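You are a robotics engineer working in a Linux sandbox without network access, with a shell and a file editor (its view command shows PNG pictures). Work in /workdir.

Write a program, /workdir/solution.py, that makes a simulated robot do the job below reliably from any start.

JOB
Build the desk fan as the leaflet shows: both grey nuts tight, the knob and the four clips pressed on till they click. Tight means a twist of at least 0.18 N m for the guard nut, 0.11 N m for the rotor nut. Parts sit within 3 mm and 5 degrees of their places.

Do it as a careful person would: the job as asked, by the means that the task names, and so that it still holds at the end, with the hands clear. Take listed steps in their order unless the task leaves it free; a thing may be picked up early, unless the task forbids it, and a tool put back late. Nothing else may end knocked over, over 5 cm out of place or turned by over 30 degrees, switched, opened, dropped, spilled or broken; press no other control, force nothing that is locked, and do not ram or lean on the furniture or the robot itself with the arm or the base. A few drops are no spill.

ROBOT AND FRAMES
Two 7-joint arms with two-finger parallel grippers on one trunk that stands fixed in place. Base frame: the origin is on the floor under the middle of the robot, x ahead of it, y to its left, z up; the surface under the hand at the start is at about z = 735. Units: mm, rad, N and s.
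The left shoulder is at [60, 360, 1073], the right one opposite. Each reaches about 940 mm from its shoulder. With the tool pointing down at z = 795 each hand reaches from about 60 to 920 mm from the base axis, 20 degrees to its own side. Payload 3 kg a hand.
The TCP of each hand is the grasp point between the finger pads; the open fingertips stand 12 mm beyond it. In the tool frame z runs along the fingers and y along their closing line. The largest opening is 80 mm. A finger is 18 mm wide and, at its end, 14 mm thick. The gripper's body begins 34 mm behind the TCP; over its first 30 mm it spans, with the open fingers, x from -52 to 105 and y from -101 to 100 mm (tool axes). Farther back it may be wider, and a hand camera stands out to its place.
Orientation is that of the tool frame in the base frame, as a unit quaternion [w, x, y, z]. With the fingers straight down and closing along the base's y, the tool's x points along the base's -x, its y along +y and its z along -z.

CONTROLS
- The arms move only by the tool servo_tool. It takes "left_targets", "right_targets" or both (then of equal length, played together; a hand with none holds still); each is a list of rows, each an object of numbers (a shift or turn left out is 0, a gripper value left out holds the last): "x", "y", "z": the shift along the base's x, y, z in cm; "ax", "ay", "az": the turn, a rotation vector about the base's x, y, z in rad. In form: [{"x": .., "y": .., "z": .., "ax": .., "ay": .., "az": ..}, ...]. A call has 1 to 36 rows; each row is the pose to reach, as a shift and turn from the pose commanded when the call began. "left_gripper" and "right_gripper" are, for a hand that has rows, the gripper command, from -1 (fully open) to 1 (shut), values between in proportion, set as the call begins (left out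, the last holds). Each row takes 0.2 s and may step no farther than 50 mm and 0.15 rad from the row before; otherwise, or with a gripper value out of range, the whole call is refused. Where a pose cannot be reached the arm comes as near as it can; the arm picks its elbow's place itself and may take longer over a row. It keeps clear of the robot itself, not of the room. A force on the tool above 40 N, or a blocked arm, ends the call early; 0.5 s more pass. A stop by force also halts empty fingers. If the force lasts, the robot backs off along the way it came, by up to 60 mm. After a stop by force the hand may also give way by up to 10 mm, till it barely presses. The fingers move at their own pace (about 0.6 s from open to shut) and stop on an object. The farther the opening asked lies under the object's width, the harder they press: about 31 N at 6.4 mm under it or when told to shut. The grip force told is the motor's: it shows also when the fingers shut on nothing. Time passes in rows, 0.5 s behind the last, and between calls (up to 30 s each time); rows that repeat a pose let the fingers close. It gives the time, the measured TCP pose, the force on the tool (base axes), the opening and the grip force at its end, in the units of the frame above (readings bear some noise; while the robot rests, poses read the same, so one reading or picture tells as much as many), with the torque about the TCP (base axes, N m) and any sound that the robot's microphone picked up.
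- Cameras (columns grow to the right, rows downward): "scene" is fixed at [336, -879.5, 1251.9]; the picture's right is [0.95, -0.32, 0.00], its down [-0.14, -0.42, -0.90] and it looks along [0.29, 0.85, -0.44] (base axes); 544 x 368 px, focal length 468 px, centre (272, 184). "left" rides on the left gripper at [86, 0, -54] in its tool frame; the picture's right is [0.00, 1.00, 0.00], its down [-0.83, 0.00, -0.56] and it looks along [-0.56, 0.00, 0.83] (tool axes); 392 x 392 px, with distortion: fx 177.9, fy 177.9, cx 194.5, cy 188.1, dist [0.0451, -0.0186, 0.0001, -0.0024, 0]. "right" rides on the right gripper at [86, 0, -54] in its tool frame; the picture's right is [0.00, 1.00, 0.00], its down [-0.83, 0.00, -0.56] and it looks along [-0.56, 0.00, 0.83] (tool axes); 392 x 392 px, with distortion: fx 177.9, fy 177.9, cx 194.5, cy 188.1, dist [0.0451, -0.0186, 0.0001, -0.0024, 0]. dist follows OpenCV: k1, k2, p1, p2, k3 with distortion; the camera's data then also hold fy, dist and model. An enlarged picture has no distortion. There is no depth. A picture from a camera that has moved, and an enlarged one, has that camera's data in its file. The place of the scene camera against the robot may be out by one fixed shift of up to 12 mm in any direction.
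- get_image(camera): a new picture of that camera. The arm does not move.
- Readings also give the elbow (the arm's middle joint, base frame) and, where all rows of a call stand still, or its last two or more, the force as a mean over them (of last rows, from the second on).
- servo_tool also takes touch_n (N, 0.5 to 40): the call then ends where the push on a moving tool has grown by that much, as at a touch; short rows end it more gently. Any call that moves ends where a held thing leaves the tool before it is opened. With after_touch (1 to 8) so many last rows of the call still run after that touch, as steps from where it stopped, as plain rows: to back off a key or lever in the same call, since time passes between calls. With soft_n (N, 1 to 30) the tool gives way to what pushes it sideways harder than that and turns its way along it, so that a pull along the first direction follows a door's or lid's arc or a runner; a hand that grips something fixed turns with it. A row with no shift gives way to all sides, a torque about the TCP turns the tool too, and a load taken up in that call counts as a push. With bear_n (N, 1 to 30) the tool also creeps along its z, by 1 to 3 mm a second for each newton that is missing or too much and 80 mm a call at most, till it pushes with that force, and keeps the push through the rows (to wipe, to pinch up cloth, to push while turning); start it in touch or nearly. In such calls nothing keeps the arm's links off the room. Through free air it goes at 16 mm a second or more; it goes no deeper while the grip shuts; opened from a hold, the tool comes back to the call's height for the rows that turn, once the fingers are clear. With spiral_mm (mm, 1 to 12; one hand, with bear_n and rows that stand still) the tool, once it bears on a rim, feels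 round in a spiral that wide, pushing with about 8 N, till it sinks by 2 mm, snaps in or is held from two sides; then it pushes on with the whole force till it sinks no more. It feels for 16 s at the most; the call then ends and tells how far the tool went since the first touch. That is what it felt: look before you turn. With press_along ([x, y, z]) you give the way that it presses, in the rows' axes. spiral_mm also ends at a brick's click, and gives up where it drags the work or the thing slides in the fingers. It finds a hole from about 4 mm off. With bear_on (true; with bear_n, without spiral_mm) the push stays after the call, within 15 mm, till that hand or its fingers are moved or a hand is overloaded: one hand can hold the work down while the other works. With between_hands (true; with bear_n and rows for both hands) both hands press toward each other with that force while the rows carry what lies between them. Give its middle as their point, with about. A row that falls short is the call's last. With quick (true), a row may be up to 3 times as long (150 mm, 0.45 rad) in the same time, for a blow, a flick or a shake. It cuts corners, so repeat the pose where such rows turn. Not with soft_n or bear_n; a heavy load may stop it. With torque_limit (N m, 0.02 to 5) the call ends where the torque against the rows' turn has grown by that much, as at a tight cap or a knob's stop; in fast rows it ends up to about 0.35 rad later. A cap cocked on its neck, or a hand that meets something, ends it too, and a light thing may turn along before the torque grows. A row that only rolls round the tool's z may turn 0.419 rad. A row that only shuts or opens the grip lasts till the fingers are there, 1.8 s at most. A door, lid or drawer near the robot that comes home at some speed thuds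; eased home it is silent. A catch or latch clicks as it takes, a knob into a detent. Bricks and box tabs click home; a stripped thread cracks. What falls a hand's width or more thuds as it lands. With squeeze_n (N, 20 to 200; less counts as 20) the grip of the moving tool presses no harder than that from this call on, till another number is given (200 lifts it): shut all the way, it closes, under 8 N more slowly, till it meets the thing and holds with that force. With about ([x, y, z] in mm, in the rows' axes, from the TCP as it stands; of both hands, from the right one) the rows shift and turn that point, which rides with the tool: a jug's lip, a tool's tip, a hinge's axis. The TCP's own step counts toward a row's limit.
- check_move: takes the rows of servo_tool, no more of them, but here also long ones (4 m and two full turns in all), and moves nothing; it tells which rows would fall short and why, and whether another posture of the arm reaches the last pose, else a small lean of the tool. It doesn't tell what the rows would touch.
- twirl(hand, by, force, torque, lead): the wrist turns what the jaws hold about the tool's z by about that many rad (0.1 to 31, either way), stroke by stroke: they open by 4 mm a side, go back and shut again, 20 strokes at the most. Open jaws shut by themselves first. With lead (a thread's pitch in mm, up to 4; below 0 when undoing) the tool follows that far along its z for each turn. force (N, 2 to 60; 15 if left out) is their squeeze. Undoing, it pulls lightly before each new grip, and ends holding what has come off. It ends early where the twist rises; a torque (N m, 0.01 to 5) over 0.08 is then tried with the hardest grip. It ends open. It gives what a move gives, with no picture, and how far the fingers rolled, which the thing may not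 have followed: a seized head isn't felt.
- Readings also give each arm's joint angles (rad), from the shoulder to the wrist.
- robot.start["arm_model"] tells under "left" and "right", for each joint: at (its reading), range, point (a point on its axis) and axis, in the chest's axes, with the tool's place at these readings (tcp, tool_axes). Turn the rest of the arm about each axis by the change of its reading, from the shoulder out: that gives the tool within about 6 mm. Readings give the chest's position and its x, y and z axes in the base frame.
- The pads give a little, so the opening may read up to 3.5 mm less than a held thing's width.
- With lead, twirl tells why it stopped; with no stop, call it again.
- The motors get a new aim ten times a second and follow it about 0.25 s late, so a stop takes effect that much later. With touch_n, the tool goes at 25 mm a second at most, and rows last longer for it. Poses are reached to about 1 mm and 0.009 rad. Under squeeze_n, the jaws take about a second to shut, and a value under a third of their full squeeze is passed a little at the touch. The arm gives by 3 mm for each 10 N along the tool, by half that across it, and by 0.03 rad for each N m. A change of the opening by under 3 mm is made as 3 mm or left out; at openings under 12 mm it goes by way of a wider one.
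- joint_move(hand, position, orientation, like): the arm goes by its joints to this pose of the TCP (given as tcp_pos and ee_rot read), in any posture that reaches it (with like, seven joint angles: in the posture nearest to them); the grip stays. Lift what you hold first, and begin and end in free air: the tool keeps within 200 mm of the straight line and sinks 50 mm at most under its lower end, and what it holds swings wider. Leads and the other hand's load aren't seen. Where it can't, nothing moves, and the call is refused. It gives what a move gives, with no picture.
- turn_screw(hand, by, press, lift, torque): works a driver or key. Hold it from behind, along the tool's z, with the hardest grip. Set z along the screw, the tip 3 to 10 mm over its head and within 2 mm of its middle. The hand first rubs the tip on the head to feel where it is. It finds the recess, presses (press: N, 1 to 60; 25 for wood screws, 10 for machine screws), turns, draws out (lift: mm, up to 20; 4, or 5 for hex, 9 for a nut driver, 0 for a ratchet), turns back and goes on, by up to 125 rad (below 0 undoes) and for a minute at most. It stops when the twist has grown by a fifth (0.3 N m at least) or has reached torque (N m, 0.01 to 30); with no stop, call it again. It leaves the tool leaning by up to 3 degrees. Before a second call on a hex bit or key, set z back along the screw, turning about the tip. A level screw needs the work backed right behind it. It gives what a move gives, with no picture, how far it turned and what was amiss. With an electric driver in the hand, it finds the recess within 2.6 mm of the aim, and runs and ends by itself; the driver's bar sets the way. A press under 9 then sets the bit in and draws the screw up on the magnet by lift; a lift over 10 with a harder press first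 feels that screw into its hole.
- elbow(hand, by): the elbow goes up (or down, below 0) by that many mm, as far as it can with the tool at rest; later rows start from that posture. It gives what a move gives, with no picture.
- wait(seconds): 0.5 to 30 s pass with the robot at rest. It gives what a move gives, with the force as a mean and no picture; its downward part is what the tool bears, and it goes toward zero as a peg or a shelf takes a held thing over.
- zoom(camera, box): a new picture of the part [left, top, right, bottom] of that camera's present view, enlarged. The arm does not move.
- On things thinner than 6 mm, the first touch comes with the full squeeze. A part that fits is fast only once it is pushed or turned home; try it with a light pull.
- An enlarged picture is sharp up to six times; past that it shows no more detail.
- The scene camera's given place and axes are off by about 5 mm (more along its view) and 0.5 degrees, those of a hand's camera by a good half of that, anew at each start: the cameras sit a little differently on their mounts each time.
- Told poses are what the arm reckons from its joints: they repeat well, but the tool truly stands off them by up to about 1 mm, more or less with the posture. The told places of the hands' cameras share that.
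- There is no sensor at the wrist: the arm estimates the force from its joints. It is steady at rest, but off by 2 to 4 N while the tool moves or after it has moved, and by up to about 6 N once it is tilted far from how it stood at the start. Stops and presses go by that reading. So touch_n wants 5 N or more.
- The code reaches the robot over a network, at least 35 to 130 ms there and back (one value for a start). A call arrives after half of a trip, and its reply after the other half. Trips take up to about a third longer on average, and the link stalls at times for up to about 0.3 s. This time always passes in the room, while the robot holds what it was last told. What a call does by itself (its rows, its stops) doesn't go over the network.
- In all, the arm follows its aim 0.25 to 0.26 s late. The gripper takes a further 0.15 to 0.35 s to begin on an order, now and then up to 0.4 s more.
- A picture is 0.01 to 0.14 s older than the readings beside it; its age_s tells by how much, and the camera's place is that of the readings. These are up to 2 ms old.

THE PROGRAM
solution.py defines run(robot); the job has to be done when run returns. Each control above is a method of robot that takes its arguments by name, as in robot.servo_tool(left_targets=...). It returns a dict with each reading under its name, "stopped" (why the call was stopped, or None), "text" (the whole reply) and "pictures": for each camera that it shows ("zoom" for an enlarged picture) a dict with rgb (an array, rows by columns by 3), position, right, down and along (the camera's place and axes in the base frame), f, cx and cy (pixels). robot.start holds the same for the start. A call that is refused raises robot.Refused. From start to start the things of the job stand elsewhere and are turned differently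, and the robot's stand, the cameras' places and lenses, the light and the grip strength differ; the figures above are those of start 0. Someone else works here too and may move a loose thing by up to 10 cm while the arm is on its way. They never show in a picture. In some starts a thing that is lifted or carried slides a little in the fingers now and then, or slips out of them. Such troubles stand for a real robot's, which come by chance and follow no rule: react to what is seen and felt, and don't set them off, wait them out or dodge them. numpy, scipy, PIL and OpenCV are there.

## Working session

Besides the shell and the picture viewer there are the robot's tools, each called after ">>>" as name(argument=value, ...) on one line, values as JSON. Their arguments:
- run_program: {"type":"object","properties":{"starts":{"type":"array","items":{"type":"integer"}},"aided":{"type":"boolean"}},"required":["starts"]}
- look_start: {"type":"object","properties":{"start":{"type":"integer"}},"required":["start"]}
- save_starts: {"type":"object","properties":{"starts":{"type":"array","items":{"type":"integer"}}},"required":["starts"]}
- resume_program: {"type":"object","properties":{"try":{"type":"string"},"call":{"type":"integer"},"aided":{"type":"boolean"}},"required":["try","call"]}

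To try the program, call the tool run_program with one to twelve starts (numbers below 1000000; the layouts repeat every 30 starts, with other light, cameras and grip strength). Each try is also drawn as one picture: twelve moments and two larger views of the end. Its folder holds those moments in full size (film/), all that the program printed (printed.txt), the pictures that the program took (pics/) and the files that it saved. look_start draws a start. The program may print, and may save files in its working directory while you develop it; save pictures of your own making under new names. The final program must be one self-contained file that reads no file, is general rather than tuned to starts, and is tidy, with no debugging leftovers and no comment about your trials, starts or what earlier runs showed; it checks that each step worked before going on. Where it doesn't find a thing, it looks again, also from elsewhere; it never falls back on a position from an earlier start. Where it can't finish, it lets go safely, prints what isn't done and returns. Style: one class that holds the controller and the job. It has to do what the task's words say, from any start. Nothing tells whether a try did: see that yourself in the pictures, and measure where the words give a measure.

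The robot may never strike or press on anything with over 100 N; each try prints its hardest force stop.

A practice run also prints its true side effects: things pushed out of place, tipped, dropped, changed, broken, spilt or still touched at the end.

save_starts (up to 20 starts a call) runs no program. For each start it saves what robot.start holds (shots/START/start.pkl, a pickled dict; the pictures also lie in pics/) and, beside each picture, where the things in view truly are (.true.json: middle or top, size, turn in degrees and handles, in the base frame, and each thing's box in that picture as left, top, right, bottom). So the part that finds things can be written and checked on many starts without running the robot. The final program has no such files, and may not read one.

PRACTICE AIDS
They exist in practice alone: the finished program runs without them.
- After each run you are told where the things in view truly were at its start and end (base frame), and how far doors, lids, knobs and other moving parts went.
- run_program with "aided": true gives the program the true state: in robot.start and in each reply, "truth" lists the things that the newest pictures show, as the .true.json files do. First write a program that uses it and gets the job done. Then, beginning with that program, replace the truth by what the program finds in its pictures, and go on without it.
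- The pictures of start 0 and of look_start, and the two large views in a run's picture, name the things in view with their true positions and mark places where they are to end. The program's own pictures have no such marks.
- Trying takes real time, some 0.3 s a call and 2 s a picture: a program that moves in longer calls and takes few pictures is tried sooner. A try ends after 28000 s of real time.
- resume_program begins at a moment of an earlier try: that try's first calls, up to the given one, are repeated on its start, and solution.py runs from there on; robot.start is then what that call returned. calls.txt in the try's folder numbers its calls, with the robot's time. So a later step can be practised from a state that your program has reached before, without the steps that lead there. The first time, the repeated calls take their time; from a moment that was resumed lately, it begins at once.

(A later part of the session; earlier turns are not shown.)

```bash
cd /workdir && cat src/core.py; cat dev/in0.py; cat tools/off.py
```

```text
"""Builds the desk fan: stand, knob, bowl guard, guard nut, spacer, rotor, rotor nut, domed guard and four clips.

The hands' cameras map the table from above, and each part is then measured by laying a model's edges
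on enlarged pictures.  Every step is checked by sight, touch or sound; after a setback the table is
mapped anew and the step is tried again.  Units: mm, rad, N and s.
"""
import collections
import contextlib
import copy
import functools
import itertools
import math
from types import SimpleNamespace

import cv2
import numpy as np
from scipy.ndimage import minimum_filter1d
from scipy.spatial.transform import Rotation

TABLE = 735.0
UP = np.array([0.0, 0.0, 1.0])
DOWN = np.diag([-1.0, 1.0, -1.0])
MOUNT_AT = np.array([86.0, 0.0, -54.0])
MOUNT_AXES = Rotation.from_euler("zy", [90.0, -34.22], degrees=True).as_matrix()

# Kinds of edge: weights on the change of log colour from the inside outwards.
ANY, LIGHT, DARK, ORANGE, ON_MAT = range(5)
EDGE_WEIGHTS = np.array([[0, 0, 0], [-.5, -.1, -.4], [.33, .33, .33], [-.7, .3, .4], [-1.5, 2, -.5]])


def turn(vector):
    return Rotation.from_rotvec(vector).as_matrix()


def turn_of(matrix):
    return Rotation.from_matrix(matrix).as_rotvec()


def spin(angle):
    return turn([0.0, 0.0, angle])


def heading(angle):
    return np.array([math.cos(angle), math.sin(angle), 0.0])


def unit(vectors):
    return vectors / np.linalg.norm(vectors, axis=-1, keepdims=True)


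def square_to(vectors, axes):
    """The directions of these vectors, with their parts along the axes taken away."""
    return unit(vectors - axes * np.sum(vectors * axes, axis=-1, keepdims=True))


def wrapped(angle):
    return (angle + math.pi) % (2 * math.pi) - math.pi


def pose(at, axes=None):
    return SimpleNamespace(at=np.array(at, float), axes=np.eye(3) if axes is None else axes)


def place(frame, points):
    """Points of a frame, in that frame's parent."""
    return frame.at + np.asarray(points, float) @ frame.axes.T


def within(frame, points):
    """Points of a frame's parent, in that frame."""
    return (np.asarray(points, float) - frame.at) @ frame.axes


def chain(outer, inner):
    return pose(place(outer, inner.at), outer.axes @ inner.axes)


def inverse(frame):
    return pose(-frame.at @ frame.axes, frame.axes.T)


def yaw_of(frame):
    return math.atan2(frame.axes[1, 0], frame.axes[0, 0])


def tilt_of(frame):
    return math.acos(np.clip(frame.axes[2, 2], -1, 1))


def make_view(picture, camera):
    """A picture with its camera's pose, and its smoothed log colours."""
    smooth = cv2.GaussianBlur(picture["rgb"].astype(np.float32), (0, 0), 0.9)
    return SimpleNamespace(at=camera.at, axes=camera.axes, f=picture["f"], rgb=picture["rgb"],
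                           centre=np.array([picture["cx"], picture["cy"]]) - 0.5,
                           log=np.log(smooth + 12.0))


def project(view, points):
    local = within(view, points)
    return view.centre + view.f * local[..., :2] / np.maximum(local[..., 2:], 1.0)


def sample(image, pixels):
    grid = pixels.reshape(pixels.shape[0], -1, 2).astype(np.float32)
    values = cv2.remap(image, grid, None, cv2.INTER_LINEAR, borderMode=cv2.BORDER_REPLICATE)
    return values.reshape(pixels.shape[:-1] + image.shape[2:])


def in_sight(view, pixels, margin=3):
    rows, columns = view.rgb.shape[:2]
    return np.all((pixels > margin) & (pixels < np.array([columns, rows]) - 1 - margin), -1)


# An edge is an array of rows: point (3), tangent (3), kind.  Seen from the camera,
# the thing lies to the left of the tangent.
def line(start, end, kind, count=12):
    start, end = np.array(start, float), np.array(end, float)
    points = start + np.linspace(0, 1, count)[:, None] * (end - start)
    tangent = (end - start) / np.linalg.norm(end - start)
    return np.column_stack([points, np.tile(tangent, (count, 1)), np.full(count, kind)])


def ring(radius, z, kind, count=48, centre=(0.0, 0.0), hole=False):
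    a = np.linspace(0, 2 * math.pi, count, endpoint=False)
    way = -1.0 if hole else 1.0
    return np.column_stack([centre[0] + radius * np.cos(a), centre[1] + radius * np.sin(a),
                            np.full(count, z), -way * np.sin(a), way * np.cos(a),
                            np.zeros(count), np.full(count, kind)])


def solid(profile, centre=(0.0, 0.0)):
    """Surface points of a round body, from its (radius, z) profile."""
    return np.vstack([ring(radius, z, ANY, 72, centre)[:, :3] for radius, z in profile])


def silhouette(view, frame, points, kind, count=64):
    """The outline of the convex body that these points of the frame span."""
    pixels = project(view, place(frame, points))
    order = cv2.convexHull(pixels.astype(np.float32), clockwise=True, returnPoints=False)[:, 0]
    order = np.append(order, order[0])
    run = np.append(0, np.cumsum(np.linalg.norm(np.diff(pixels[order], axis=0), axis=1)))
    stops = (np.arange(count) + 0.5) * run[-1] / count

    def along(where):
        return np.column_stack([np.interp(where % run[-1], run, points[order, k]) for k in range(3)])

    tangents = along(stops + run[-1] / 300) - along(stops - run[-1] / 300)
    tangents /= np.linalg.norm(tangents, axis=1, keepdims=True) + 1e-9
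    return np.column_stack([along(stops), tangents, np.full(count, kind)])


def edge_pixels(view, frame, edge):
    """Where an edge's points show, and its outward normals there."""
    pixels = project(view, place(frame, edge[:, :3]))
    step = project(view, place(frame, edge[:, :3] + 0.05 * edge[:, 3:6])) - pixels
    step /= np.linalg.norm(step, axis=1, keepdims=True) + 1e-9
    return pixels, np.column_stack([-step[:, 1], step[:, 0]])


def edge_strength(view, pixels, normals, kinds, reach):
    """The strength of each point's kind of edge, pixel by pixel along its normal."""
    across = np.arange(-reach - 2, reach + 3)[None, :, None, None] * normals[:, None, None]
    sideways = np.arange(-2, 3)[None, None, :, None] * (normals[:, ::-1] * [1, -1])[:, None, None]
    colours = sample(view.log, pixels[:, None, None] + across + sideways).mean(2)
    change = colours[:, 2:] - colours[:, :-2]
    signed = np.einsum("nsc,nc->ns", change, EDGE_WEIGHTS[kinds])
    return np.where((kinds == ANY)[:, None], np.linalg.norm(change, axis=2) / 1.7, signed)


def find_edges(view, pixels, normals, kinds, reach):
    """How far along its normal each point's edge lies, and whether there is one."""
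    strength = edge_strength(view, pixels, normals, kinds, reach)
    middle, before, after = strength[:, 1:-1], strength[:, :-2], strength[:, 2:]
    offsets = np.arange(-reach, reach + 1)
    peaks = np.where((middle >= before) & (middle > after), np.minimum(middle, 0.25 + 0.2 * middle), 0)
    best = np.argmax(peaks * (1 - 0.5 * (offsets / reach) ** 2), axis=1)
    rows = np.arange(len(best))
    a, b, c = before[rows, best], middle[rows, best], after[rows, best]
    found = peaks[rows, best] > 0.025
    return offsets[best] + np.where(found, 0.5 * (a - c) / np.minimum(a - 2 * b + c, -1e-6), 0), found


def nudged(frame, step):
    return pose(frame.at + step[:3], turn(step[3:]) @ frame.axes)


def fit_pose(views, outline, guess, freedom, reaches=(4.0, 2.5, 1.5, 1.0, 0.7, 0.7)):
    """Lay a model's edges on those of the pictures.

    outline(view, frame) gives the edges that the view should show, freedom how far the
    three shifts and three turns may stray from the guess, and reaches how far (mm) each
    round searches.  The result also holds its support: the share of the edges found.
    """
    freedom = np.array(freedom, float) + 1e-5
    total = np.zeros(6)
    frame, support = guess, 0.0
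    for reach_mm in reaches:
        slopes, misses, scales, hits = [], [], [], []
        for view in views:
            edge = outline(view, frame)
            pixels, normals = edge_pixels(view, frame, edge)
            seen = in_sight(view, pixels)
            if seen.sum() < 4:
                continue
            edge, pixels, normals = edge[seen], pixels[seen], normals[seen]
            per_mm = view.f / np.median(within(view, place(frame, edge[:, :3]))[:, 2])
            reach = max(3, int(round(reach_mm * per_mm)))
            miss, found = find_edges(view, pixels, normals, edge[:, 6].astype(int), reach)
            moved = [project(view, place(nudged(frame, nudge), edge[:, :3])) for nudge in 1e-3 * np.eye(6)]
            slopes.append(np.column_stack([np.sum((m - pixels) * normals, 1) * 1e3 for m in moved])[found])
            misses.append(miss[found])
            scales.append(np.tile([max(1.0, reach / 4), max(1.5, 0.4 * per_mm)], (found.sum(), 1)))
            hits.append(len(found))
        if not hits or sum(map(len, misses)) < 8:
            support = 0.0
            break
        slope, miss, scale = np.vstack(slopes), np.concatenate(misses), np.vstack(scales)
        step = np.zeros(6)
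        for widen in (4.0, 2.0, 1.4, 1.0, 1.0, 1.0):
            weight = 0.15 / (1 + ((miss - slope @ step) / (widen * scale[:, 0])) ** 2) ** 2
            step = np.linalg.solve(slope.T @ (slope * weight[:, None]) + np.diag(freedom ** -2),
                                   slope.T @ (weight * miss) - total * freedom ** -2)
        total += step
        frame = nudged(guess, total)
        support = np.sum(np.abs(miss - slope @ step) < scale[:, 1]) / sum(hits)
    return SimpleNamespace(at=frame.at, axes=frame.axes, support=float(support))


def shift_scores(view, frame, edge, shifts, slack):
    """How well an edge lies on the picture under each of these shifts, give or take slack mm."""
    points = place(frame, edge[:, :3])
    normals = edge_pixels(view, frame, edge)[1]
    gap = max(1.5, slack * view.f / np.median(within(view, points)[:, 2]))
    smooth = cv2.GaussianBlur(view.log, (0, 0), gap / 2)
    pixels = project(view, points[None] + shifts[:, None])
    change = sample(smooth, pixels + gap * normals) - sample(smooth, pixels - gap * normals)
    kinds = edge[:, 6].astype(int)
    strength = np.where(kinds == ANY, np.linalg.norm(change, axis=2) / 1.7,
                        np.einsum("snc,nc->sn", change, EDGE_WEIGHTS[kinds]))
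    return np.mean(np.tanh(strength / 0.3) * in_sight(view, pixels), axis=1)


def lattice(extents, step):
    """Shifts that fill a box of these half sizes."""
    ranges = [step * np.arange(-int(extent / step), int(extent / step) + 1) for extent in extents]
    return np.stack(np.meshgrid(*ranges, indexing="ij"), -1).reshape(-1, 3)


def search_pose(views, outline, guess, shifts, slack, yaws=(0.0,), tilts=((0.0, 0.0, 0.0),)):
    """The guess, moved by the shift, the yaw and the tilt under which its edges fit best."""
    frames = [pose(guess.at, turn(tilt) @ guess.axes @ spin(yaw)) for tilt in tilts for yaw in yaws]
    scores = np.array([sum(shift_scores(view, frame, outline(view, frame), shifts, slack) for view in views)
                       for frame in frames])
    turn_index, shift_index = np.unravel_index(np.argmax(scores), scores.shape)
    return pose(guess.at + shifts[shift_index], frames[turn_index].axes)
__name__='x';exec(open('/workdir/tools/off.py').read())
import json
r=Run('044_start1031');b=r.b;h=r.hand['right']
def pic(n,d='043_start1031'):
    j=json.load(open(f'/workdir/runs/{d}/pics/{n}_zoom.json'));j['rgb']=cv2.imread(f'/workdir/runs/{d}/pics/{n}_zoom.png')[...,::-1].copy()
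    b.call=lambda *a,**k:{'pictures':{'zoom':j}};return b.zoom(h,[0]*4)
name='guard nut';o=outline_of(name)
for n in (317,380):
    v=pic(n)
    for z in (129,135.9):
        seat=pose([397,51,TABLE+z]);s=search_pose([v],o,seat,lattice((9,9,0),.8),.8);s=fit_pose([v],o,s,[2,2,4,0,0,0],(2,1.2,.8,.5));print(n,z,s.at,s.support)
    s=search_pose([v],o,pose([397,51,TABLE+132.5]),np.vstack([lattice((9,9,0),.8)+dz*UP for dz in (-3.5,3.5)]),.8);print(s.at);s=fit_pose([v],o,s,[2,2,4,0,0,0],(2,1.2,.8,.5));print(n,'both',s.at,s.support)
v=pic(324);it=thing(name,pose([636,-299,TABLE]));s=b.measure_small([v],it);print('wheel',s.at,s.support,s.topples)
for rad in (15,16.3,18,20,22.3): print(rad,np.median(sample(v.log,project(v,place(s,ring(rad,11,ANY)[None,:,:3]))).mean(-1)))
v2=pic(326);it.at=s.at;print(b.measure([v2],it,search=0).support,b.measure([v,v2],it,search=0).support)
"""offline helpers: rebuild calibrated views from a recorded run"""
import sys,pickle,glob,time
sys.path.insert(0,'/workdir/tools')
exec(''.join(open('/workdir/src/'+f+'.py').read() for f in('core','models','survey','plan','job')))
from truth import truth
np.set_printoptions(precision=2,suppress=True,linewidth=200)
N={'fan stand':'stand','bowl guard':'bowl','domed guard':'dome','fan rotor':'rotor','speed knob':'knob','guard nut':'guard nut','shaft spacer':'spacer','rotor nut':'rotor nut','guard clip':'clip'}
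def unpack(r):
    r=dict(r);r['pictures']={n:{**p,'rgb':cv2.imdecode(p['rgb'],1)} for n,p in r['pictures'].items()};return r
class Run:
    def __init__(s,run):
        s.dir=sorted(glob.glob(f'/workdir/runs/{run}*'),key=len)[0];s.L=pickle.loads(b''.join(open(f,'rb').read() for f in sorted(glob.glob(s.dir+'/replies.*'))));s.layout=int(s.dir.split('start')[1])%30
        s.start=unpack(s.L[0][2]);s.b=FanBuilder(s);s.hand={h.name:h for h in s.b.hands}
        for h in s.b.hands:
            s.i=next(i for i,(n,k,r) in enumerate(s.L) if n=='zoom' and k['camera']==h.name)-1
            s.b.calibrate(h)
    def _next(s,**k): s.i+=1;return unpack(s.L[s.i-1][2])
    zoom=servo_tool=_next
    Refused=KeyError
    def view(s,i):
        s.i=i;h=s.hand[s.L[i][1]['camera']];v=s.b.zoom(h,[0]*4);v.hand=h.name;return v
    def surveys(s):
        out=[];last=-99
        for i,(n,k,r) in enumerate(s.L):
            if n=='zoom' and k['box'][1]==0 and k['box'][3]==215:
                if i-last>7: out.append([])
                out[-1].append(i);last=i
        return out
    def survey_views(s,idx):
        vs=[s.view(i) for i in idx]
        for h in s.hand:
            own=[v for v in vs if v.hand==h];m=mat_hue(own)
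            for v in own: v.tints=tints(v,m)
        return vs
def picture_of(o): return (255*np.dstack([o[...,BRASS_TINT]+o[...,ORANGE_TINT],.4*mat_cells(o)+o[...,BRASS_TINT]+.3*o[...,ORANGE_TINT],o[...,GREY_TINT]+.3*o[...,SOLID]]).clip(0,1)).astype(np.uint8)[::-1,::-1,::-1]
```

```bash
cd /workdir && cat src/models.py
```

```text
# Outlines of a finger, as the hand's camera sees it with the jaws shut.
FINGER_EDGES = np.array([
    [[7.52, 8.3, 10.79, 7.43, 2.5, 10.7], [8.91, 9.4, -4.53, 8.82, 9.45, 7.85],
     [-6.75, 8.04, -5.85, 7.46, 8.03, -5.87], [-8.55, 2.0, -5.42, -8.64, 7.0, -5.5],
     [9.25, 14.15, -4.55, 8.75, 14.35, 7.47], [9.82, 22.34, -17.13, 8.99, 16.11, -6.56]],
    [[7.42, -2.5, 10.64, 7.49, -8.3, 10.75], [8.74, -9.4, 7.85, 8.78, -9.43, -4.54],
     [7.46, -7.96, -5.85, -6.75, -7.93, -5.85], [-8.66, -7.0, -5.5, -8.57, -2.0, -5.41],
     [8.43, -14.44, 7.45, 8.65, -14.44, -4.58], [8.82, -16.17, -6.51, 9.84, -22.24, -17.19]]])

# Round bodies: their radius up to the shoulder, that of their top face, and that of the bore, which may go through.
Round = collections.namedtuple("Round", "radius face bottom shoulder top bore through")
ROUND = {
    "knob": Round(13.9, 13.5, 0.0, 14.0, 15.9, 3.2, False),
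    "guard nut": Round(24.5, 24.3, 0.0, 9.5, 11.0, 14.3, True),
    "spacer": Round(8.9, 8.6, 0.0, 7.5, 9.0, 4.6, True),
    "rotor": Round(20.0, 18.8, 0.0, 21.0, 22.0, 4.6, True),
    "rotor nut": Round(14.0, 12.9, 0.0, 12.0, 16.0, 4.2, False),
    "dome": Round(23.0, 21.0, 35.0, 45.4, 47.0, 0.0, False),
    "clip": Round(7.75, 7.45, 0.0, 16.6, 17.5, 3.0, False),
}
# The rings (radius, z) that show round the fan's axis from above, once this part is on.
CROWNS = {
    "bowl": [(4, 180), (13.4, 141), (35, 129)],
    "guard nut": [(4, 180), (14.3, 140), (24.5, 140)],
    "spacer": [(4, 180), (8.8, 150), (14.3, 140), (24.5, 140)],
    "rotor": [(4.3, 176), (19.4, 172)],
    "rotor nut": [(13.4, 188), (19.4, 172)],
}
PIN = np.array([78.0, 0.0, 31.0])
PEGS = np.array([99.0 * heading(math.pi / 4 + k * math.pi / 2) for k in range(4)])


def finger_edge(side, width):
    shift = np.array([0.0, side * width / 2, 0.0])
    kinds = (DARK, DARK, DARK, DARK, ANY, ANY)
    return np.vstack([line(ends[:3] + shift, ends[3:] + shift, kind, 14)
                      for ends, kind in zip(FINGER_EDGES[(1 - side) // 2], kinds)])


def turned(edge, angle):
    axes = spin(angle)
    return np.column_stack([edge[:, :3] @ axes.T, edge[:, 3:6] @ axes.T, edge[:, 6]])


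def square(half, z, kind, hole=False):
    way = -1.0 if hole else 1.0
    side = line([half, way * (2 - half), z], [half, way * (half - 2), z], kind, 10)
    return np.vstack([turned(side, k * math.pi / 2) for k in range(4)])


def post(view, frame, profile, centre, kind, count=32):
    """The outline of a round post, without its foot."""
    edge = silhouette(view, frame, solid(profile, centre), kind, count)
    return edge[edge[:, 2] > profile[0][1] + 0.1]


def profile_of(name):
    body = ROUND[name]
    return [(body.radius, body.bottom), (body.radius, body.shoulder), (body.face, body.top)]


def middle_height(name, tilt):
    """How high the middle of a small part is when it rests on the mat with this tilt."""
    return ROUND[name].radius * abs(math.sin(tilt)) + ROUND[name].top / 2 * abs(math.cos(tilt))


def toppled_pose(name, topples):
    """A small part's own frame after so many quarter turns toward -x, in the frame of its place on the mat."""
    axes = turn([0, -topples * math.pi / 2, 0])
    return pose(middle_height(name, topples * math.pi / 2) * UP - axes[:, 2] * ROUND[name].top / 2, axes)


def toppled_outline(name, topples, kind):
    points = place(toppled_pose(name, topples), solid(profile_of(name)))
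    rings = [ring(ROUND[name].bore, ROUND[name].top, ANY, 16)] * (topples == 2)
    return lambda view, frame: np.vstack([silhouette(view, frame, points, kind)] + rings)


def bore_shows(view, name, frame, z):
    """Whether the end of a small part at this height of its own frame has a dark hole."""
    def brightness(radius):
        return np.median(sample(view.log, project(view, place(frame, ring(radius, z, ANY)[None, :, :3]))).mean(-1))
    return brightness(0.45 * ROUND[name].bore) < brightness(ROUND[name].bore + 2.5) - 0.2


def round_outline(name, kind=ANY):
    _, face, _, _, top, bore, through = ROUND[name]
    profile = profile_of(name)
    rings = [ring(face, top, ANY, 32)] + [ring(bore, top, ANY, 32)] * through

    def outline(view, frame):
        if name in ("rotor", "dome"):
            return np.vstack([post(view, frame, profile, (0, 0), kind, 64)] + rings)
        return np.vstack([silhouette(view, frame, solid(profile), kind)] + rings)
    return outline


def base_points():
    corners = [(65, 20), (-15, 20), (-15, -20), (65, -20)]
    return np.array([np.array([x, y, z]) + (40 - inset) * heading(a + k * math.pi / 2)
                     for inset, z in ((0, 2), (0, 14), (1.2, 16.8), (4, 18))
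                     for k, (x, y) in enumerate(corners) for a in np.linspace(0, math.pi / 2, 5)])


def base_outline(view, frame):
    return silhouette(view, frame, base_points(), ON_MAT, 120)


def pin_outline(view, frame):
    return np.vstack([post(view, frame, [(3, 20), (3, 27.5), (2.2, 31)], PIN[:2], ANY),
                      ring(2.2, 31, ANY, 16, PIN[:2])])


def shaft_outline(view, frame):
    return np.vstack([post(view, frame, [(4, 174), (4, 180.3), (3, 182)], (0, 0), ANY),
                      ring(3, 182, ANY, 24)])


def head_outline(view, frame):
    head = post(view, frame, [(33, 112), (33, 122), (32.1, 124.1), (30, 125)], (0, 0), LIGHT, 64)
    return np.vstack([shaft_outline(view, frame), head, square(16, 128, ANY), ring(13.4, 141, ANY)])


def crown_outline(name):
    rings = np.vstack([ring(radius, z, ANY) for radius, z in CROWNS[name]])
    return lambda view, frame: rings


def stand_outline(view, frame):
    return np.vstack([base_outline(view, frame), head_outline(view, frame)])


def plate_outline(view, frame):
    return np.vstack([ring(35, 4, LIGHT), square(16.6, 4, ANY, hole=True)])


def peg_outline(view, frame):
    """A peg from straight above; the frame lies where its clip will sit."""
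    return silhouette(view, frame, solid([(2.6, 0), (2.6, 8), (1.8, 11)]), LIGHT, 32)


def peg_in_eyelet_outline(view, frame):
    return np.vstack([peg_outline(view, frame), ring(4.5, -1, LIGHT, 32, hole=True), ring(8.65, -1, ANY, 32)])


def tab_outline(view, frame):
    block = np.array([[x, y, z] for x in (80, 107) for y in (-8, 8) for z in (30, 34)], float)
    edges = [silhouette(view, frame, block @ spin(math.pi / 4 + k * math.pi / 2).T, LIGHT, 32) for k in range(4)]
    edge = np.vstack(edges)
    return edge[np.hypot(edge[:, 0], edge[:, 1]) > 89]


def rim_outline(view, frame):
    return np.vstack([silhouette(view, frame, solid([(86, 24), (86, 34)]), LIGHT, 96), tab_outline(view, frame)])


def bowl_outline(view, frame):
    return np.vstack([rim_outline(view, frame), plate_outline(view, frame)])


def eyelet_outline(view, frame):
    edges = []
    for centre in PEGS[:, :2]:
        outer = silhouette(view, frame, solid([(8.65, 0), (8.65, 4)], centre), LIGHT, 28)
        edges += [outer[np.hypot(outer[:, 0], outer[:, 1]) > 97], ring(3.8, 4, ANY, 14, centre, hole=True)]
    return np.vstack(edges)


def dome_outline(view, frame):
    return np.vstack([round_outline("dome", ORANGE)(view, frame), eyelet_outline(view, frame)])


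def outline_of(name, topples=0, kind=ANY):
    if topples:
        return toppled_outline(name, topples, kind)
    return {"stand": stand_outline, "bowl": bowl_outline, "dome": dome_outline}.get(name) or round_outline(name, kind)


def bare_guard_outline(name):
    """A guard's outline without what shows its yaw."""
    def outline(view, frame):
        if name == "bowl":
            return np.vstack([silhouette(view, frame, solid([(86, 24), (86, 34)]), LIGHT), ring(35, 4, LIGHT, 24)])
        return np.vstack([silhouette(view, frame, solid([(86, 0), (86, 4)]), LIGHT, 32),
                          round_outline("dome", ORANGE)(view, frame)[::2]])
    return outline


def fit_askew(views, name, guess, extents, lean, clearance=0.0):
    """The pose of a part that lies within these extents of a guess, but so far clear of it, and leans by up to this angle."""
    guard, orange = name in ("bowl", "dome"), name in ("rotor", "spacer")
    rough = bare_guard_outline(name) if guard else round_outline(name, ORANGE if orange else DARK)
    step = 4.0 if lean else 1.5
    tilts = [tilt for tilt in lattice((lean, lean, 0), 0.12 if guard else 0.24) if np.linalg.norm(tilt) <= lean]
    shifts = lattice(extents, step)
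    seen = search_pose(views, rough, guess, shifts[np.hypot(*shifts.T[:2]) >= clearance], 0.7 * step, tilts=tilts)
    seen = fit_pose(views, rough, seen, [4, 4, 4 if lean else 1, .03 + lean / 3, .03 + lean / 3, 0], (1.5 * step, step, 2, 1.2))
    if guard:
        seen = search_pose(views, outline_of(name), seen, np.zeros((1, 3)), 1.5, np.arange(-.8, .8, .02))
    return fit_pose(views, outline_of(name), seen, [2, 2, 2, .04, .04, .04 * guard], (2.5, 1.5, 1, .7, .6))


def sights_of(name):
    """What to look at to measure a thing: points of it, and how wide a view of each."""
    if name == "stand":
        return [((25, 0, 10), 110), ((0, 0, 135), 40), ((0, 0, 178), 14)]
    if name == "bowl":
        return [((0, 0, 20), 120), ((0, 0, 0), 45)]
    if name == "dome":
        return [((0, 0, 40), 38)] + [(peg + 2 * UP, 24) for peg in PEGS]
    return [((0, 0, ROUND[name].top / 2), ROUND[name].radius + 16)]
```

```bash
cd /workdir && cat dev/rec.py; ls runs | tr '\n' ' ' | tail -c 1500; df -h . | tail -1; cat src/survey.py
```

```text
# ---------------- development recorder ----------------
import pickle, time, traceback, os, sys
np.set_printoptions(suppress=True, precision=2, linewidth=170)
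_T = open("trace.txt", "w")
_FITS = []
def note(*a):
    _T.write(" ".join(map(str, a)) + "\n"); _T.flush()
def _draw(view, items, text):
    im = (255 * (view.rgb / 255.) ** .7).astype(np.uint8).copy()
    for frame, edge, col in items:
        px, n = edge_pixels(view, frame, edge); ok = in_sight(view, px)
        for p in px[ok]:
            cv2.circle(im, tuple(np.round(p * 16).astype(int)), 15, col, -1, cv2.LINE_AA, 4)
    cv2.putText(im, text, (3, 13), 0, .42, (255, 255, 0), 1, cv2.LINE_AA)
    return im
_fit_pose = fit_pose
def fit_pose(views, outline, guess, freedom, *a, **k):
    r = _fit_pose(views, outline, guess, freedom, *a, **k)
    n = len(_FITS); _FITS.append(n)
    who = sys._getframe(1).f_code.co_name + "<" + sys._getframe(2).f_code.co_name + " " + str(sys._getframe(1).f_locals.get("name", ""))
    ims = [_draw(v, [(r, outline(v, r), (255, 0, 0))], f"{n} {who} c{Recorder.n} s={r.support:.2f}") for v in views[:4]]
    h = max(i.shape[0] for i in ims)
    cv2.imwrite(f"fit{n:03d}.jpg", np.hstack([np.pad(i, ((0, h - i.shape[0]), (0, 0), (0, 0))) for i in ims])[..., ::-1], [1, 88])
    note(f"  fit{n:03d} {who} at", r.at, "moved", r.at - guess.at, "turn(deg)", np.degrees(turn_of(r.axes @ guess.axes.T)), "support %.2f" % r.support)
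    return r
def _pack(r):
    r = dict(r); r["pictures"] = {n: {**p, "rgb": cv2.imencode(".png", p["rgb"])[1]} for n, p in r.get("pictures", {}).items()}
    return r
def _unpack(r):
    r = dict(r); r["pictures"] = {n: {**p, "rgb": cv2.imdecode(p["rgb"], 1)} for n, p in r["pictures"].items()}
    return r
class Recorder:
    n = 0
    def __init__(s, robot):
        s._r = robot; s.start = robot.start; s.Refused = robot.Refused; s.pics = []; s.verbose = False; s.old = []
        if globals().get("REPLAY"):
            s.old = [(n, k, _unpack(r)) for n, k, r in pickle.loads(b"".join(open(f, "rb").read() for f in sorted(__import__("glob").glob(REPLAY[0] + "/replies.*"))))[:REPLAY[1] + 1]]
            s.start = s.old.pop(0)[2]
        s.last = dict(s.start); s.replies = [("start", {}, _pack(s.start))]
    known = {}
    def truths(s, r, h):
        tcp = np.array(s.last[h + "_tcp_pos"]); R = Rotation.from_quat(np.roll(s.last[h + "_ee_rot"], -1)).as_matrix()
        for t in r.get("truth") or []:
            if not any(w in t["name"] for w in ("fan", "guard", "knob", "nut", "spacer")): continue
            c = np.array(t["centre"]); old = s.known.setdefault(t["name"], [])
            if any(np.abs(c - o[0]).max() < 1.5 and abs(t["tilt"] - o[1]) < 2 and abs(wrapped(math.radians(t["yaw"] - o[2]))) < .06 for o in old[-8:]): continue
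            old.append((c, t["tilt"], t["yaw"]))
            if len(old) > (4 if "clip" in t["name"] else 1):
                note("    TRUE", t["name"], c.astype(int), "yaw", int(t["yaw"]), "tilt", t["tilt"], *(("rel", (c - tcp) @ R) if np.linalg.norm(c - tcp) < 95 and s.last[h + "_grasp_force"] > 5 else ()))
    def __getattr__(s, name):
        f = getattr(s._r, name)
        def g(**k):
            if s.old:
                n, _, r = s.old.pop(0)
                assert n == name, f"replay mismatch at call {Recorder.n + 1}: {n} vs {name}"
                if not s.old: note("---- replay ends with the next call ----")
            else:
                try: r = f(**k)
                except s.Refused as e:
                    note("REFUSED", name, str(e)[:300]); raise
            Recorder.n += 1
            s.replies.append((name, k, _pack(r)))
            s.last.update({a: b for a, b in r.items() if a != "pictures"})
            who = []
            fr = sys._getframe(2)
            while fr is not None and len(who) < 3:
                if fr.f_code.co_name not in ('servo', 'move', 'zoom', 'look', 'look_at', '<listcomp>', 'attempt', 'build', 'run', 'stay'): who.append(fr.f_code.co_name)
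                fr = fr.f_back
            h = k.get("hand") or k.get("camera") or ("left" if "left_targets" in k else "right" if "right_targets" in k else s.last.get("_h", "right")); s.last["_h"] = h
            opts = {a: b for a, b in k.items() if not a.endswith("targets") and a not in ("hand", "camera")}
            if name in ("zoom", "get_image"):
                note(f"c{Recorder.n} {name} {h}", "<".join(who)); s.truths(r, h)
            elif name == "check_move":
                note(f"c{Recorder.n} check", h, r["text"][:160].replace("\n", " "))
            else:
                if h not in ("left", "right"): h = "right"
                L = s.last
                extra = [l for l in r["text"].split("\n") if l and not l.startswith(("left_", "right_", "t:", "chest")) and "joints allow" not in l and l != r.get("stopped")]
                note(f"c{Recorder.n} t={L['t']} {name} {h[0]} n={len(k.get(h + '_targets', []))}", opts or "", "<".join(who), "|", L[h + "_tcp_pos"], "F", L[h + "_force"], "M", L[h + "_moment"],
                     "w", L[h + "_width"], L[h + "_grasp_force"], "| STOP " + str(r["stopped"]).replace("; the commanded pose now lies on the row's line, as far along as the tool got", "").replace("the force on the tool changed by as much as was asked", "touch") if r.get("stopped") else "", "|", " ".join(extra)[:400])
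                if s.verbose: note(r["text"], {a: b for a, b in r.items() if a not in ("text", "pictures", "truth") and not a.startswith(("left", "right"))})
            return r
        return g
_print = print
def print(*a):
    note("PRINT", *a); _print(*a)
_attempt = FanBuilder.attempt
def attempt(self, step, *a):
    note("==== STEP", step.__name__, *a, "t", self.now["t"]); return _attempt(self, step, *a)
FanBuilder.attempt = attempt
_survey = FanBuilder.survey
def survey(self):
    _survey(self)
    note("SURVEY", [(i.name, *i.at[:2].astype(int).tolist()) for i in [self.stand, *self.loose] if i])
_accept = FanBuilder.accept
def accept(self, item, seen):
    if seen.topples or item.topples: note("  SEEN", item.name, "topples", item.topples, "->", seen.topples, "yaw %.2f" % yaw_of(seen), "support %.2f" % seen.support)
    return _accept(self, item, seen)
FanBuilder.accept = accept
FanBuilder.survey = survey
_check_hold = FanBuilder.see_held
def see_held(self, hand):
    r = _check_hold(self, hand)
    note("  HELD", hand.holds.name, r.at, "model", hand.holds.at, "tilt %.1f" % math.degrees(tilt_of(chain(inverse(hand.holds), r)))); return r
FanBuilder.see_held = see_held
_height = FanBuilder.height_on_fan
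def height_on_fan(self, hand, name, seat):
    r = _height(self, hand, name, seat); note("  HEIGHT", name, r); return r
FanBuilder.height_on_fan = height_on_fan
_lower = FanBuilder.lower_onto
def lower_onto(self, hand, frame):
    name = hand.holds.name; r = _lower(self, hand, frame)
    note("  LOWERED", name, r, chain(self.tool(hand), hand.holds).at - [*frame.at[:2], TABLE]); return r
FanBuilder.lower_onto = lower_onto
_twists = FanBuilder.twists
def twists(self, hand, count, by, **o):
    r = _twists(self, hand, count, by, **o); note("  TWISTS", o, np.array(r), "mean %.2f" % np.mean(r[bool(o):])); return r
FanBuilder.twists = twists
TRIES = 6
_run = run
def run(robot):
    rec = Recorder(robot); t0 = time.process_time()
    try:
        _run(rec)
    except Exception:
        note(traceback.format_exc()); print(traceback.format_exc()[-900:])
    note("cpu", round(time.process_time() - t0, 1), "calls", Recorder.n, "t", rec.last["t"])
    blob = pickle.dumps(rec.replies)
    for k in range(0, len(blob), 30000000): open(f"replies.{k // 30000000}", "wb").write(blob[k:k + 30000000])
10_start0 011_start0 012_start0 013_start0 014_start0 015_start0 016_start0 017_start0 018_start0 019_start0 020_start0 021_start0 022_start0 023_start0 024_start0 025_start0 026_start0 027_start0 028_start0 029_start0 030_start4 031_start12 032_start10 032_start14 032_start25 033_start1 033_start10 033_start16 033_start18 033_start21 033_start23 033_start25 033_start4 033_start7 033_start9 034_start14 034_start18 034_start24 034_start7 035_start16 035_start7 036_start16 036_start37 036_start7 037_start11 037_start13 037_start15 037_start17 037_start19 037_start2 037_start3 037_start5 037_start6 037_start8 038_start14 038_start16 038_start20 038_start22 038_start25 038_start26 038_start27 038_start28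 038_start29 038_start7 039_start100 039_start101 039_start102 039_start103 039_start104 039_start105 039_start106 039_start107 039_start108 039_start109 039_start110 039_start27 040_start111 040_start112 040_start113 040_start114 040_start115 040_start116 040_start117 040_start118 040_start119 040_start120 040_start121 040_start122 041_start123 041_start124 041_start125 041_start126 041_start127 041_start128 041_start129 041_start130 042_start100 042_start108 042_start124 042_start125 042_start127 042_start131 042_start132 042_start133 042_start134 042_start135 042_start136 042_start137 043_start1020 043_start1021 043_start1022 043_start1023 043_start1024 043_start1025 043_start1026 043_start1027 043_start1028 043_start1029 043_start1030 043_start1031 044_start1021 044_start1031 /dev/vda        252G  9.0G   73G  11% /
# The table is mapped on a grid of cells; CELLS holds their x and y.
CELL = 2.5
CELLS = np.stack(np.meshgrid(np.arange(150, 1150, CELL), np.arange(-700, 700, CELL), indexing="ij"), -1)
SOLID, ORANGE_TINT, BRASS_TINT, GREY_TINT, BARE = range(5)
HUE_WEIGHTS = np.array([[-.7, 1, -.3], [1, 0, -1], [1, -1, 0], [.33, .33, .33]], np.float32)


def ramp(values, low, high):
    return np.clip((values - low) / (high - low), 0, 1)


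def mat_hue(views):
    """The usual greenness, warmth, redness and brightness of the mat in these views."""
    hues = np.vstack([view.log[::4, ::4].reshape(-1, 3) for view in views]) @ HUE_WEIGHTS.T
    return np.median(hues[hues[:, 0] > 0.55 * np.percentile(hues[:, 0], 85)], axis=0)


def tints(view, mat):
    """For each pixel: how far it is not mat, orange, brass and dark grey."""
    green, warm, _, bright = np.moveaxis(view.log @ HUE_WEIGHTS.T - mat.astype(np.float32), -1, 0)
    neutral, yellow = ramp(-green, 0.04, 0.11), ramp(warm, 0.3, 0.55)
    redness = -green / np.maximum(warm, 0.3)
    brass, orange = yellow * ramp(-redness, -0.2, -0.12), yellow * ramp(-np.abs(redness - 0.3), -0.18, -0.1)
    grey = neutral * ramp(-np.abs(warm), -0.4, -0.25) * ramp(-bright, -0.65, -0.4)
    solid_share = np.maximum(neutral, ramp(np.abs(warm), 0.3, 0.55))
    return np.dstack([cv2.dilate(solid_share, np.ones((3, 3))), orange, brass, grey])


def overhead(views, z):
    """Maps of what all views agree stands at this height over the table."""
    points = np.dstack([CELLS, np.full(CELLS.shape[:2], TABLE + z)])
    bare, colours = np.zeros(CELLS.shape[:2], np.float32), np.zeros((*CELLS.shape[:2], 4), np.float32)
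    for view in views:
        pixels = project(view, points)
        tint, seen = sample(view.tints, pixels), in_sight(view, pixels, 1)
        bare = np.maximum(bare, (1 - tint[..., SOLID]) * seen)
        colours = np.maximum(colours, tint * seen[..., None])
    return np.dstack([colours * (1 - bare[..., None]), bare])


def leaflet_distances(views):
    """For each cell: how far it is from where a leaflet or the wall rises."""
    points = np.dstack([CELLS, np.full(CELLS.shape[:2], TABLE)])
    balance = np.zeros(CELLS.shape[:2], np.float32)
    for view in views:
        pixels = project(view, points)
        balance += (sample(view.tints, pixels)[..., SOLID] - 0.55) * in_sight(view, pixels, 1)
    covered = cv2.morphologyEx((balance >= 0).astype(np.uint8), cv2.MORPH_CLOSE, np.ones((5, 5)))
    covered = cv2.morphologyEx(covered, cv2.MORPH_OPEN, np.ones((41, 41)))
    foot = CELLS[-1, 0, 0] - CELL * np.cumprod(covered[::-1], axis=0).sum(0)
    before = CELLS[..., 0] < np.where((foot > 700) & (foot < minimum_filter1d(foot, 17) + 12), foot, 1100.0)
    return CELL * cv2.distanceTransform(before.astype(np.uint8), cv2.DIST_L2, 5)


def mat_cells(level):
    """The cells of the mat that nothing covers."""
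    bare = cv2.morphologyEx((level[..., BARE] > 0.5).astype(np.uint8), cv2.MORPH_CLOSE, np.ones((2, 2)))
    labels = cv2.connectedComponents(bare)[1]
    return labels == 1 + np.argmax(np.bincount(labels.ravel(), minlength=2)[1:])


def band(inner, outer, centre=(0.0, 0.0)):
    """Points that fill a flat ring."""
    points = lattice((outer, outer, 0), 1.0)[:, :2]
    return points[(np.hypot(*points.T) >= inner) & (np.hypot(*points.T) <= outer)] + centre


def blade_band(middle, half_angle):
    """Points that fill three sectors of the rotor's disc."""
    points = band(25, 64)
    return points[np.abs(wrapped(3 * (np.arctan2(points[:, 1], points[:, 0]) - middle))) < 3 * half_angle]


def base_band(inner, outer):
    """Points that lie this far outside the foot of the stand."""
    points = lattice((140, 140, 0), 2.0)[:, :2]
    beyond = np.hypot(*np.maximum(np.abs(points - (25, 0)) - (40, 20), 0).T) - 40
    return points[(beyond >= inner) & (beyond <= outer)]


TABS = np.vstack([band(0, 7, peg[:2]) for peg in PEGS])
# What a thing looks like from above: terms of tint, height and points.
PATTERNS = {
    "stand": [(SOLID, 10, base_band(-12, -4)), (BARE, 10, base_band(6, 13)), (SOLID, 115, band(15, 28)),
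              (SOLID, 140, band(0, 14)), (SOLID, 165, band(0, 3))],
    "fan": [(SOLID, 155, band(82, 86)), (BARE, 155, band(92, 97)), (SOLID, 115, band(15, 28)), (SOLID, 155, TABS)],
    "bowl": [(SOLID, 30, band(82, 86)), (BARE, 30, band(92, 97)), (SOLID, 6, band(25, 33)), (BARE, 6, band(0, 12)),
             (SOLID, 30, TABS)],
    "dome": [(SOLID, 6, band(82, 86)), (BARE, 6, band(92, 97)), (ORANGE_TINT, 44, band(0, 19)), (SOLID, 6, TABS)],
    "rotor": [(ORANGE_TINT, 10, band(0, 19)), (ORANGE_TINT, 10, blade_band(0, 0.48)), (BARE, 10, blade_band(math.pi / 3, 0.4))],
    "knob": [(ORANGE_TINT, 16, band(0, 11)), (BARE, 16, band(18, 22))],
    "guard nut": [(GREY_TINT, 10, band(16, 23)), (BARE, 10, band(7, 11)), (BARE, 10, band(29, 33))],
    "spacer": [(BRASS_TINT, 6, band(0, 8)), (BARE, 6, band(13, 17))],
    "rotor nut": [(GREY_TINT, 16, band(8, 12)), (GREY_TINT, 16, band(0, 8)), (BARE, 16, band(18, 22))],
    "clip": [(GREY_TINT, 16, band(0, 6)), (BARE, 16, band(11, 14)), (BARE, 10, band(14, 22))],
}
SYMMETRY = {"stand": 2 * math.pi, "fan": math.pi / 2, "bowl": math.pi / 2, "dome": math.pi / 2, "rotor": 2 * math.pi / 3}


def match(levels, name):
    """For each cell: how well the thing's pattern fits there, and at which yaw."""
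    best, best_yaw = np.zeros(CELLS.shape[:2], np.float32), np.zeros(CELLS.shape[:2])
    for yaw in np.arange(0, SYMMETRY.get(name, 0.1), 0.1):
        score = 1.0
        for tint, z, points in PATTERNS[name]:
            points = points @ spin(yaw)[:2, :2].T / CELL
            half = int(np.abs(points).max()) + 1.5
            kernel = np.histogram2d(*points.T, bins=int(2 * half), range=[[-half, half]] * 2)[0] / len(points)
            share = cv2.filter2D(levels(z)[..., tint], -1, kernel, borderType=cv2.BORDER_CONSTANT)
            score = score * share ** (2 if tint == BARE and half < 15 else 1)
        best_yaw[score > best] = yaw
        best = np.maximum(best, score)
    return best, best_yaw


def cell_distances(point):
    return np.linalg.norm(CELLS - point[:2], axis=2)


def cell_of(points):
    """The indices of the cells nearest to these points."""
    steps = np.clip(np.rint((points[..., :2] - CELLS[0, 0]) / CELL), 0, np.array(CELLS.shape[:2]) - 1).astype(int)
    return steps[..., 0], steps[..., 1]


def best_cell(scores):
    return np.unravel_index(np.argmax(scores), scores.shape)
```

```bash
cd /workdir && grep -n -B3 -A8 "measure<measure_small" runs/044_start1031/trace.txt | cut -c1-200 | head -70
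```

```text
96-c83 t=123.9 servo_tool l n=21 {'left_gripper': -0.125} travel<find<grip | [652.8, 253.7, 825.8] F [1.2, -0.7, 0.2] M [0.06, 0.13, 0.08] w 44.9 0.0  | 
97-c84 t=125.5 servo_tool l n=5 {'left_gripper': -0.125} travel<find<grip | [670.3, 272.6, 811.0] F [-0.2, -1.3, 0.3] M [0.12, 0.02, -0.01] w 44.9 0.1  | 
98-c85 zoom left find<grip<take
99:  fit008 measure<measure_small  at [730.39 283.88 734.8 ] moved [ 0.39 -0.12 -0.2 ] turn(deg) [ 0. -0. -0.] support 1.00
100-c86 t=127.6 servo_tool l n=7  travel<find<grip | [731.9, 284.3, 789.4] F [0.2, 0.2, 0.2] M [0.02, 0.13, 0.02] w 44.9 0.1  | 
101-c87 zoom left find<grip<take
102-  fit009 measure<find  at [729.81 283.61 733.94] moved [-0.58 -0.28 -1.06] turn(deg) [-0.  0. -0.] support 0.98
103-  fit010 measure<find  at [730.24 283.76 734.22] moved [-0.15 -0.12 -0.78] turn(deg) [ 0. -0. -0.] support 0.98
104-c88 t=130.3 servo_tool l n=10 {'touch_n': 12} grip<take<put_on | [732.1, 284.0, 750.8] F [0.0, -0.5, 1.9] M [0.02, -0.07, 0.2] w 44.9 0.1  | 
105-c89 t=132.4 servo_tool l n=6 {'left_gripper': 1.0} grip<take<put_on | [732.1, 284.0, 750.9] F [-0.1, -0.4, 1.9] M [0.0, -0.08, 0.2] w 26.6 39.9  | 
106-c90 zoom left see_held<see_held<grip
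107-  fit011 see_held<see_held knob at [730.43 283.43 734.68] moved [ 0.36 -0.34 -0.  ] turn(deg) [-0.51 -0.05  0.  ] support 0.89
--
202-c142 t=193.1 servo_tool l n=16  travel<park<travel | [500.9, 590.2, 1040.1] F [0.1, -0.2, 0.1] M [0.06, 0.15, 0.07] w 25.3 0.1  | 
203-c143 t=198.1 servo_tool r n=20 {'right_gripper': -0.6499999999999999} travel<find<grip | [705.4, -52.6, 810.8] F [0.1, 3.0, -0.4] M [-0.26, 0.0, 0.0] w 66.0 0.0  | 
204-c144 zoom right find<grip<take
205:  fit029 measure<measure_small  at [662.77 -94.69 735.38] moved [0.27 0.31 0.38] turn(deg) [-0. -0. -0.] support 0.80
206:  fit030 measure<measure_small  at [662.77 -94.69 735.38] moved [0.27 0.31 0.38] turn(deg) [-0. -0. -0.] support 0.80
207:  fit031 measure<measure_small  at [662.77 -94.69 735.38] moved [0.27 0.31 0.38] turn(deg) [-0. -0. -0.] support 0.80
208:  fit032 measure<measure_small  at [673.04 -97.6  735.02] moved [-0.46 -0.6   0.02] turn(deg) [-0.   -0.   -0.34] support 0.34
209:  fit033 measure<measure_small  at [671.85 -99.42 734.97] moved [ 0.35 -0.42 -0.03] turn(deg) [-0.  -0.  -1.3] support 0.22
210:  fit034 measure<measure_small  at [662.81 -94.7  734.86] moved [ 0.31  0.3  -0.14] turn(deg) [-0. -0.  0.] support 0.88
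211:  fit035 measure<measure_small  at [662.81 -94.7  734.86] moved [ 0.31  0.3  -0.14] turn(deg) [-0. -0.  0.] support 0.88
212:  fit036 measure<measure_small  at [662.77 -94.69 735.37] moved [-0.04  0.02  0.37] turn(deg) [-0. -0. -0.] support 0.80
213-c145 t=200.4 servo_tool r n=6  travel<find<grip | [662.7, -94.2, 784.5] F [0.2, 0.9, -0.6] M [-0.02, -0.09, 0.01] w 66.0 0.1  | 
214-c146 zoom right find<grip<take
215-  fit037 measure<find  at [661.82 -94.26 735.86] moved [-0.95  0.42  0.86] turn(deg) [ 0. -0.  0.] support 0.80
216-  fit038 measure<find  at [662.72 -94.69 735.47] moved [-0.05  0.    0.47] turn(deg) [ 0. -0.  0.] support 0.66
217-c147 t=202.9 servo_tool r n=9 {'touch_n': 12} grip<take<put_on | [663.1, -94.4, 752.7] F [0.6, 1.4, -0.6] M [0.07, -0.13, 0.15] w 66.0 0.1  | 
218-c148 t=205.1 servo_tool r n=6 {'right_gripper': 1.0} grip<take<put_on | [663.2, -94.4, 752.8] F [0.6, 1.4, -0.6] M [0.07, -0.13, 0.16] w 48.8 40.4  | 
219-c149 zoom right see_held<see_held<grip
220-  fit039 see_held<see_held guard nut at [663.66 -94.43 734.78] moved [0.3  0.41 0.  ] turn(deg) [ 0.73 -0.97  0.  ] support 0.77
--
323-c221 t=377.6 servo_tool r n=19  travel<park<travel | [499.5, -590.5, 1040.5] F [0.1, 0.9, -1.7] M [-0.12, 0.15, -0.01] w 66.5 0.0  | 
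324-c222 t=382.2 servo_tool l n=18 {'left_gripper': 0.125} travel<find<grip | [834.4, 230.2, 811.0] F [-0.4, -0.2, 0.1] M [0.04, -0.07, 0.04] w 35.4 0.1  | 
325-c223 zoom left find<grip<take
326:  fit051 measure<measure_small  at [775.54 215.82 735.58] moved [-0.46  0.32  0.58] turn(deg) [ 0.  0. -0.] support 0.87
327:  fit052 measure<measure_small  at [775.54 215.82 735.58] moved [-0.46  0.32  0.58] turn(deg) [ 0.  0. -0.] support 0.87
328:  fit053 measure<measure_small  at [775.54 215.82 735.58] moved [-0.46  0.32  0.58] turn(deg) [ 0.  0. -0.] support 0.87
329:  fit054 measure<measure_small  at [775.75 217.03 734.99] moved [-0.25 -0.47 -0.01] turn(deg) [-0.  0. -0.] support 0.47
330:  fit055 measure<measure_small  at [776.62 216.53 734.93] moved [ 0.62  0.03 -0.07] turn(deg) [-0.    0.   -0.08] support 0.50
331:  fit056 measure<measure_small  at [775.56 215.76 734.27] moved [-0.44  0.26 -0.73] turn(deg) [0. 0. 0.] support 0.93
332:  fit057 measure<measure_small  at [775.56 215.76 734.27] moved [-0.44  0.26 -0.73] turn(deg) [0. 0. 0.] support 0.93
333:  fit058 measure<measure_small  at [775.54 215.82 735.59] moved [-0.03  0.06  0.59] turn(deg) [ 0.  0. -0.] support 0.87
334-c224 t=384.4 servo_tool l n=6  travel<find<grip | [775.4, 215.1, 782.1] F [0.9, -1.3, -0.1] M [0.09, 0.19, 0.0] w 35.4 0.2  | 
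335-c225 zoom left find<grip<take
336-  fit059 measure<find  at [775.76 215.93 734.69] moved [ 0.23  0.11 -0.31] turn(deg) [-0.  0.  0.] support 0.86
337-  fit060 measure<find  at [775.7  215.88 734.79] moved [ 0.16  0.06 -0.21] turn(deg) [-0.  0.  0.] support 0.86
338-c226 t=386.9 servo_tool l n=9 {'touch_n': 12} grip<take<put_on | [776.0, 215.5, 748.8] F [1.1, -0.2, 1.2] M [0.05, 0.15, 0.19] w 35.4 0.1  | 
339-c227 t=389.1 servo_tool l n=6 {'left_gripper': 1.0} grip<take<put_on | [776.0, 215.9, 749.0] F [0.8, -0.1, 0.6] M [0.0, 0.16, 0.17] w 16.8 40.0  | 
340-c228 zoom left see_held<see_held<grip
341-  fit061 see_held<see_held spacer at [775.76 215.89 735.08] moved [ 0.17 -0.03 -0.  ] turn(deg) [-0.87 -1.15 -0.  ] support 0.87
--
420-c267 t=450.7 servo_tool r n=21 {'right_gripper': -0.125} travel<find<grip | [708.8, -259.2, 832.2] F [-0.4, -1.9, 1.0] M [0.19, -0.28, -0.02] w 45.4 0.0  | 
421-c268 t=452.3 servo_tool r n=5 {'right_gripper': -0.125} travel<find<grip | [730.4, -225.5, 810.7] F [-0.2, -0.9, -0.7] M [0.11, -0.17, -0.03] w 45.4 0.0  | 
422-c269 zoom right find<grip<take
423:  fit078 measure<measure_small  at [ 789.65 -238.15  735.28] moved [-0.35  0.35  0.28] turn(deg) [ 0. -0.  0.] support 0.98
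424-c270 t=454.2 servo_tool r n=6  travel<find<grip | [789.0, -238.0, 789.3] F [-0.4, -0.5, -0.3] M [0.2, -0.23, -0.06] w 45.4 0.1  | 
425-c271 zoom right find<grip<take
426-  fit079 measure<find  at [ 789.34 -238.59  734.54] moved [-0.3  -0.44 -0.46] turn(deg) [-0. -0.  0.] support 0.99
427-  fit080 measure<find  at [ 789.51 -238.56  734.72] moved [-0.13 -0.41 -0.28] turn(deg) [-0. -0.  0.] support 0.91
428-c272 t=456.9 servo_tool r n=10 {'touch_n': 12} grip<take<put_on | [789.8, -238.7, 749.6] F [1.3, 1.6, 0.6] M [-0.16, 0.14, 0.17] w 45.4 0.0  | 
429-c273 t=459.1 servo_tool r n=6 {'right_gripper': 1.0} grip<take<put_on | [789.8, -238.7, 749.5] F [1.3, 1.5, 0.6] M [-0.15, 0.14, 0.18] w 27.0 39.6  | 
430-c274 zoom right see_held<see_held<grip
431-  fit081 see_held<see_held rotor nut at [ 788.69 -238.58  734.94] moved [-0.84  0.08  0.01] turn(deg) [-0.3  -0.39 -0.  ] support 0.90
```

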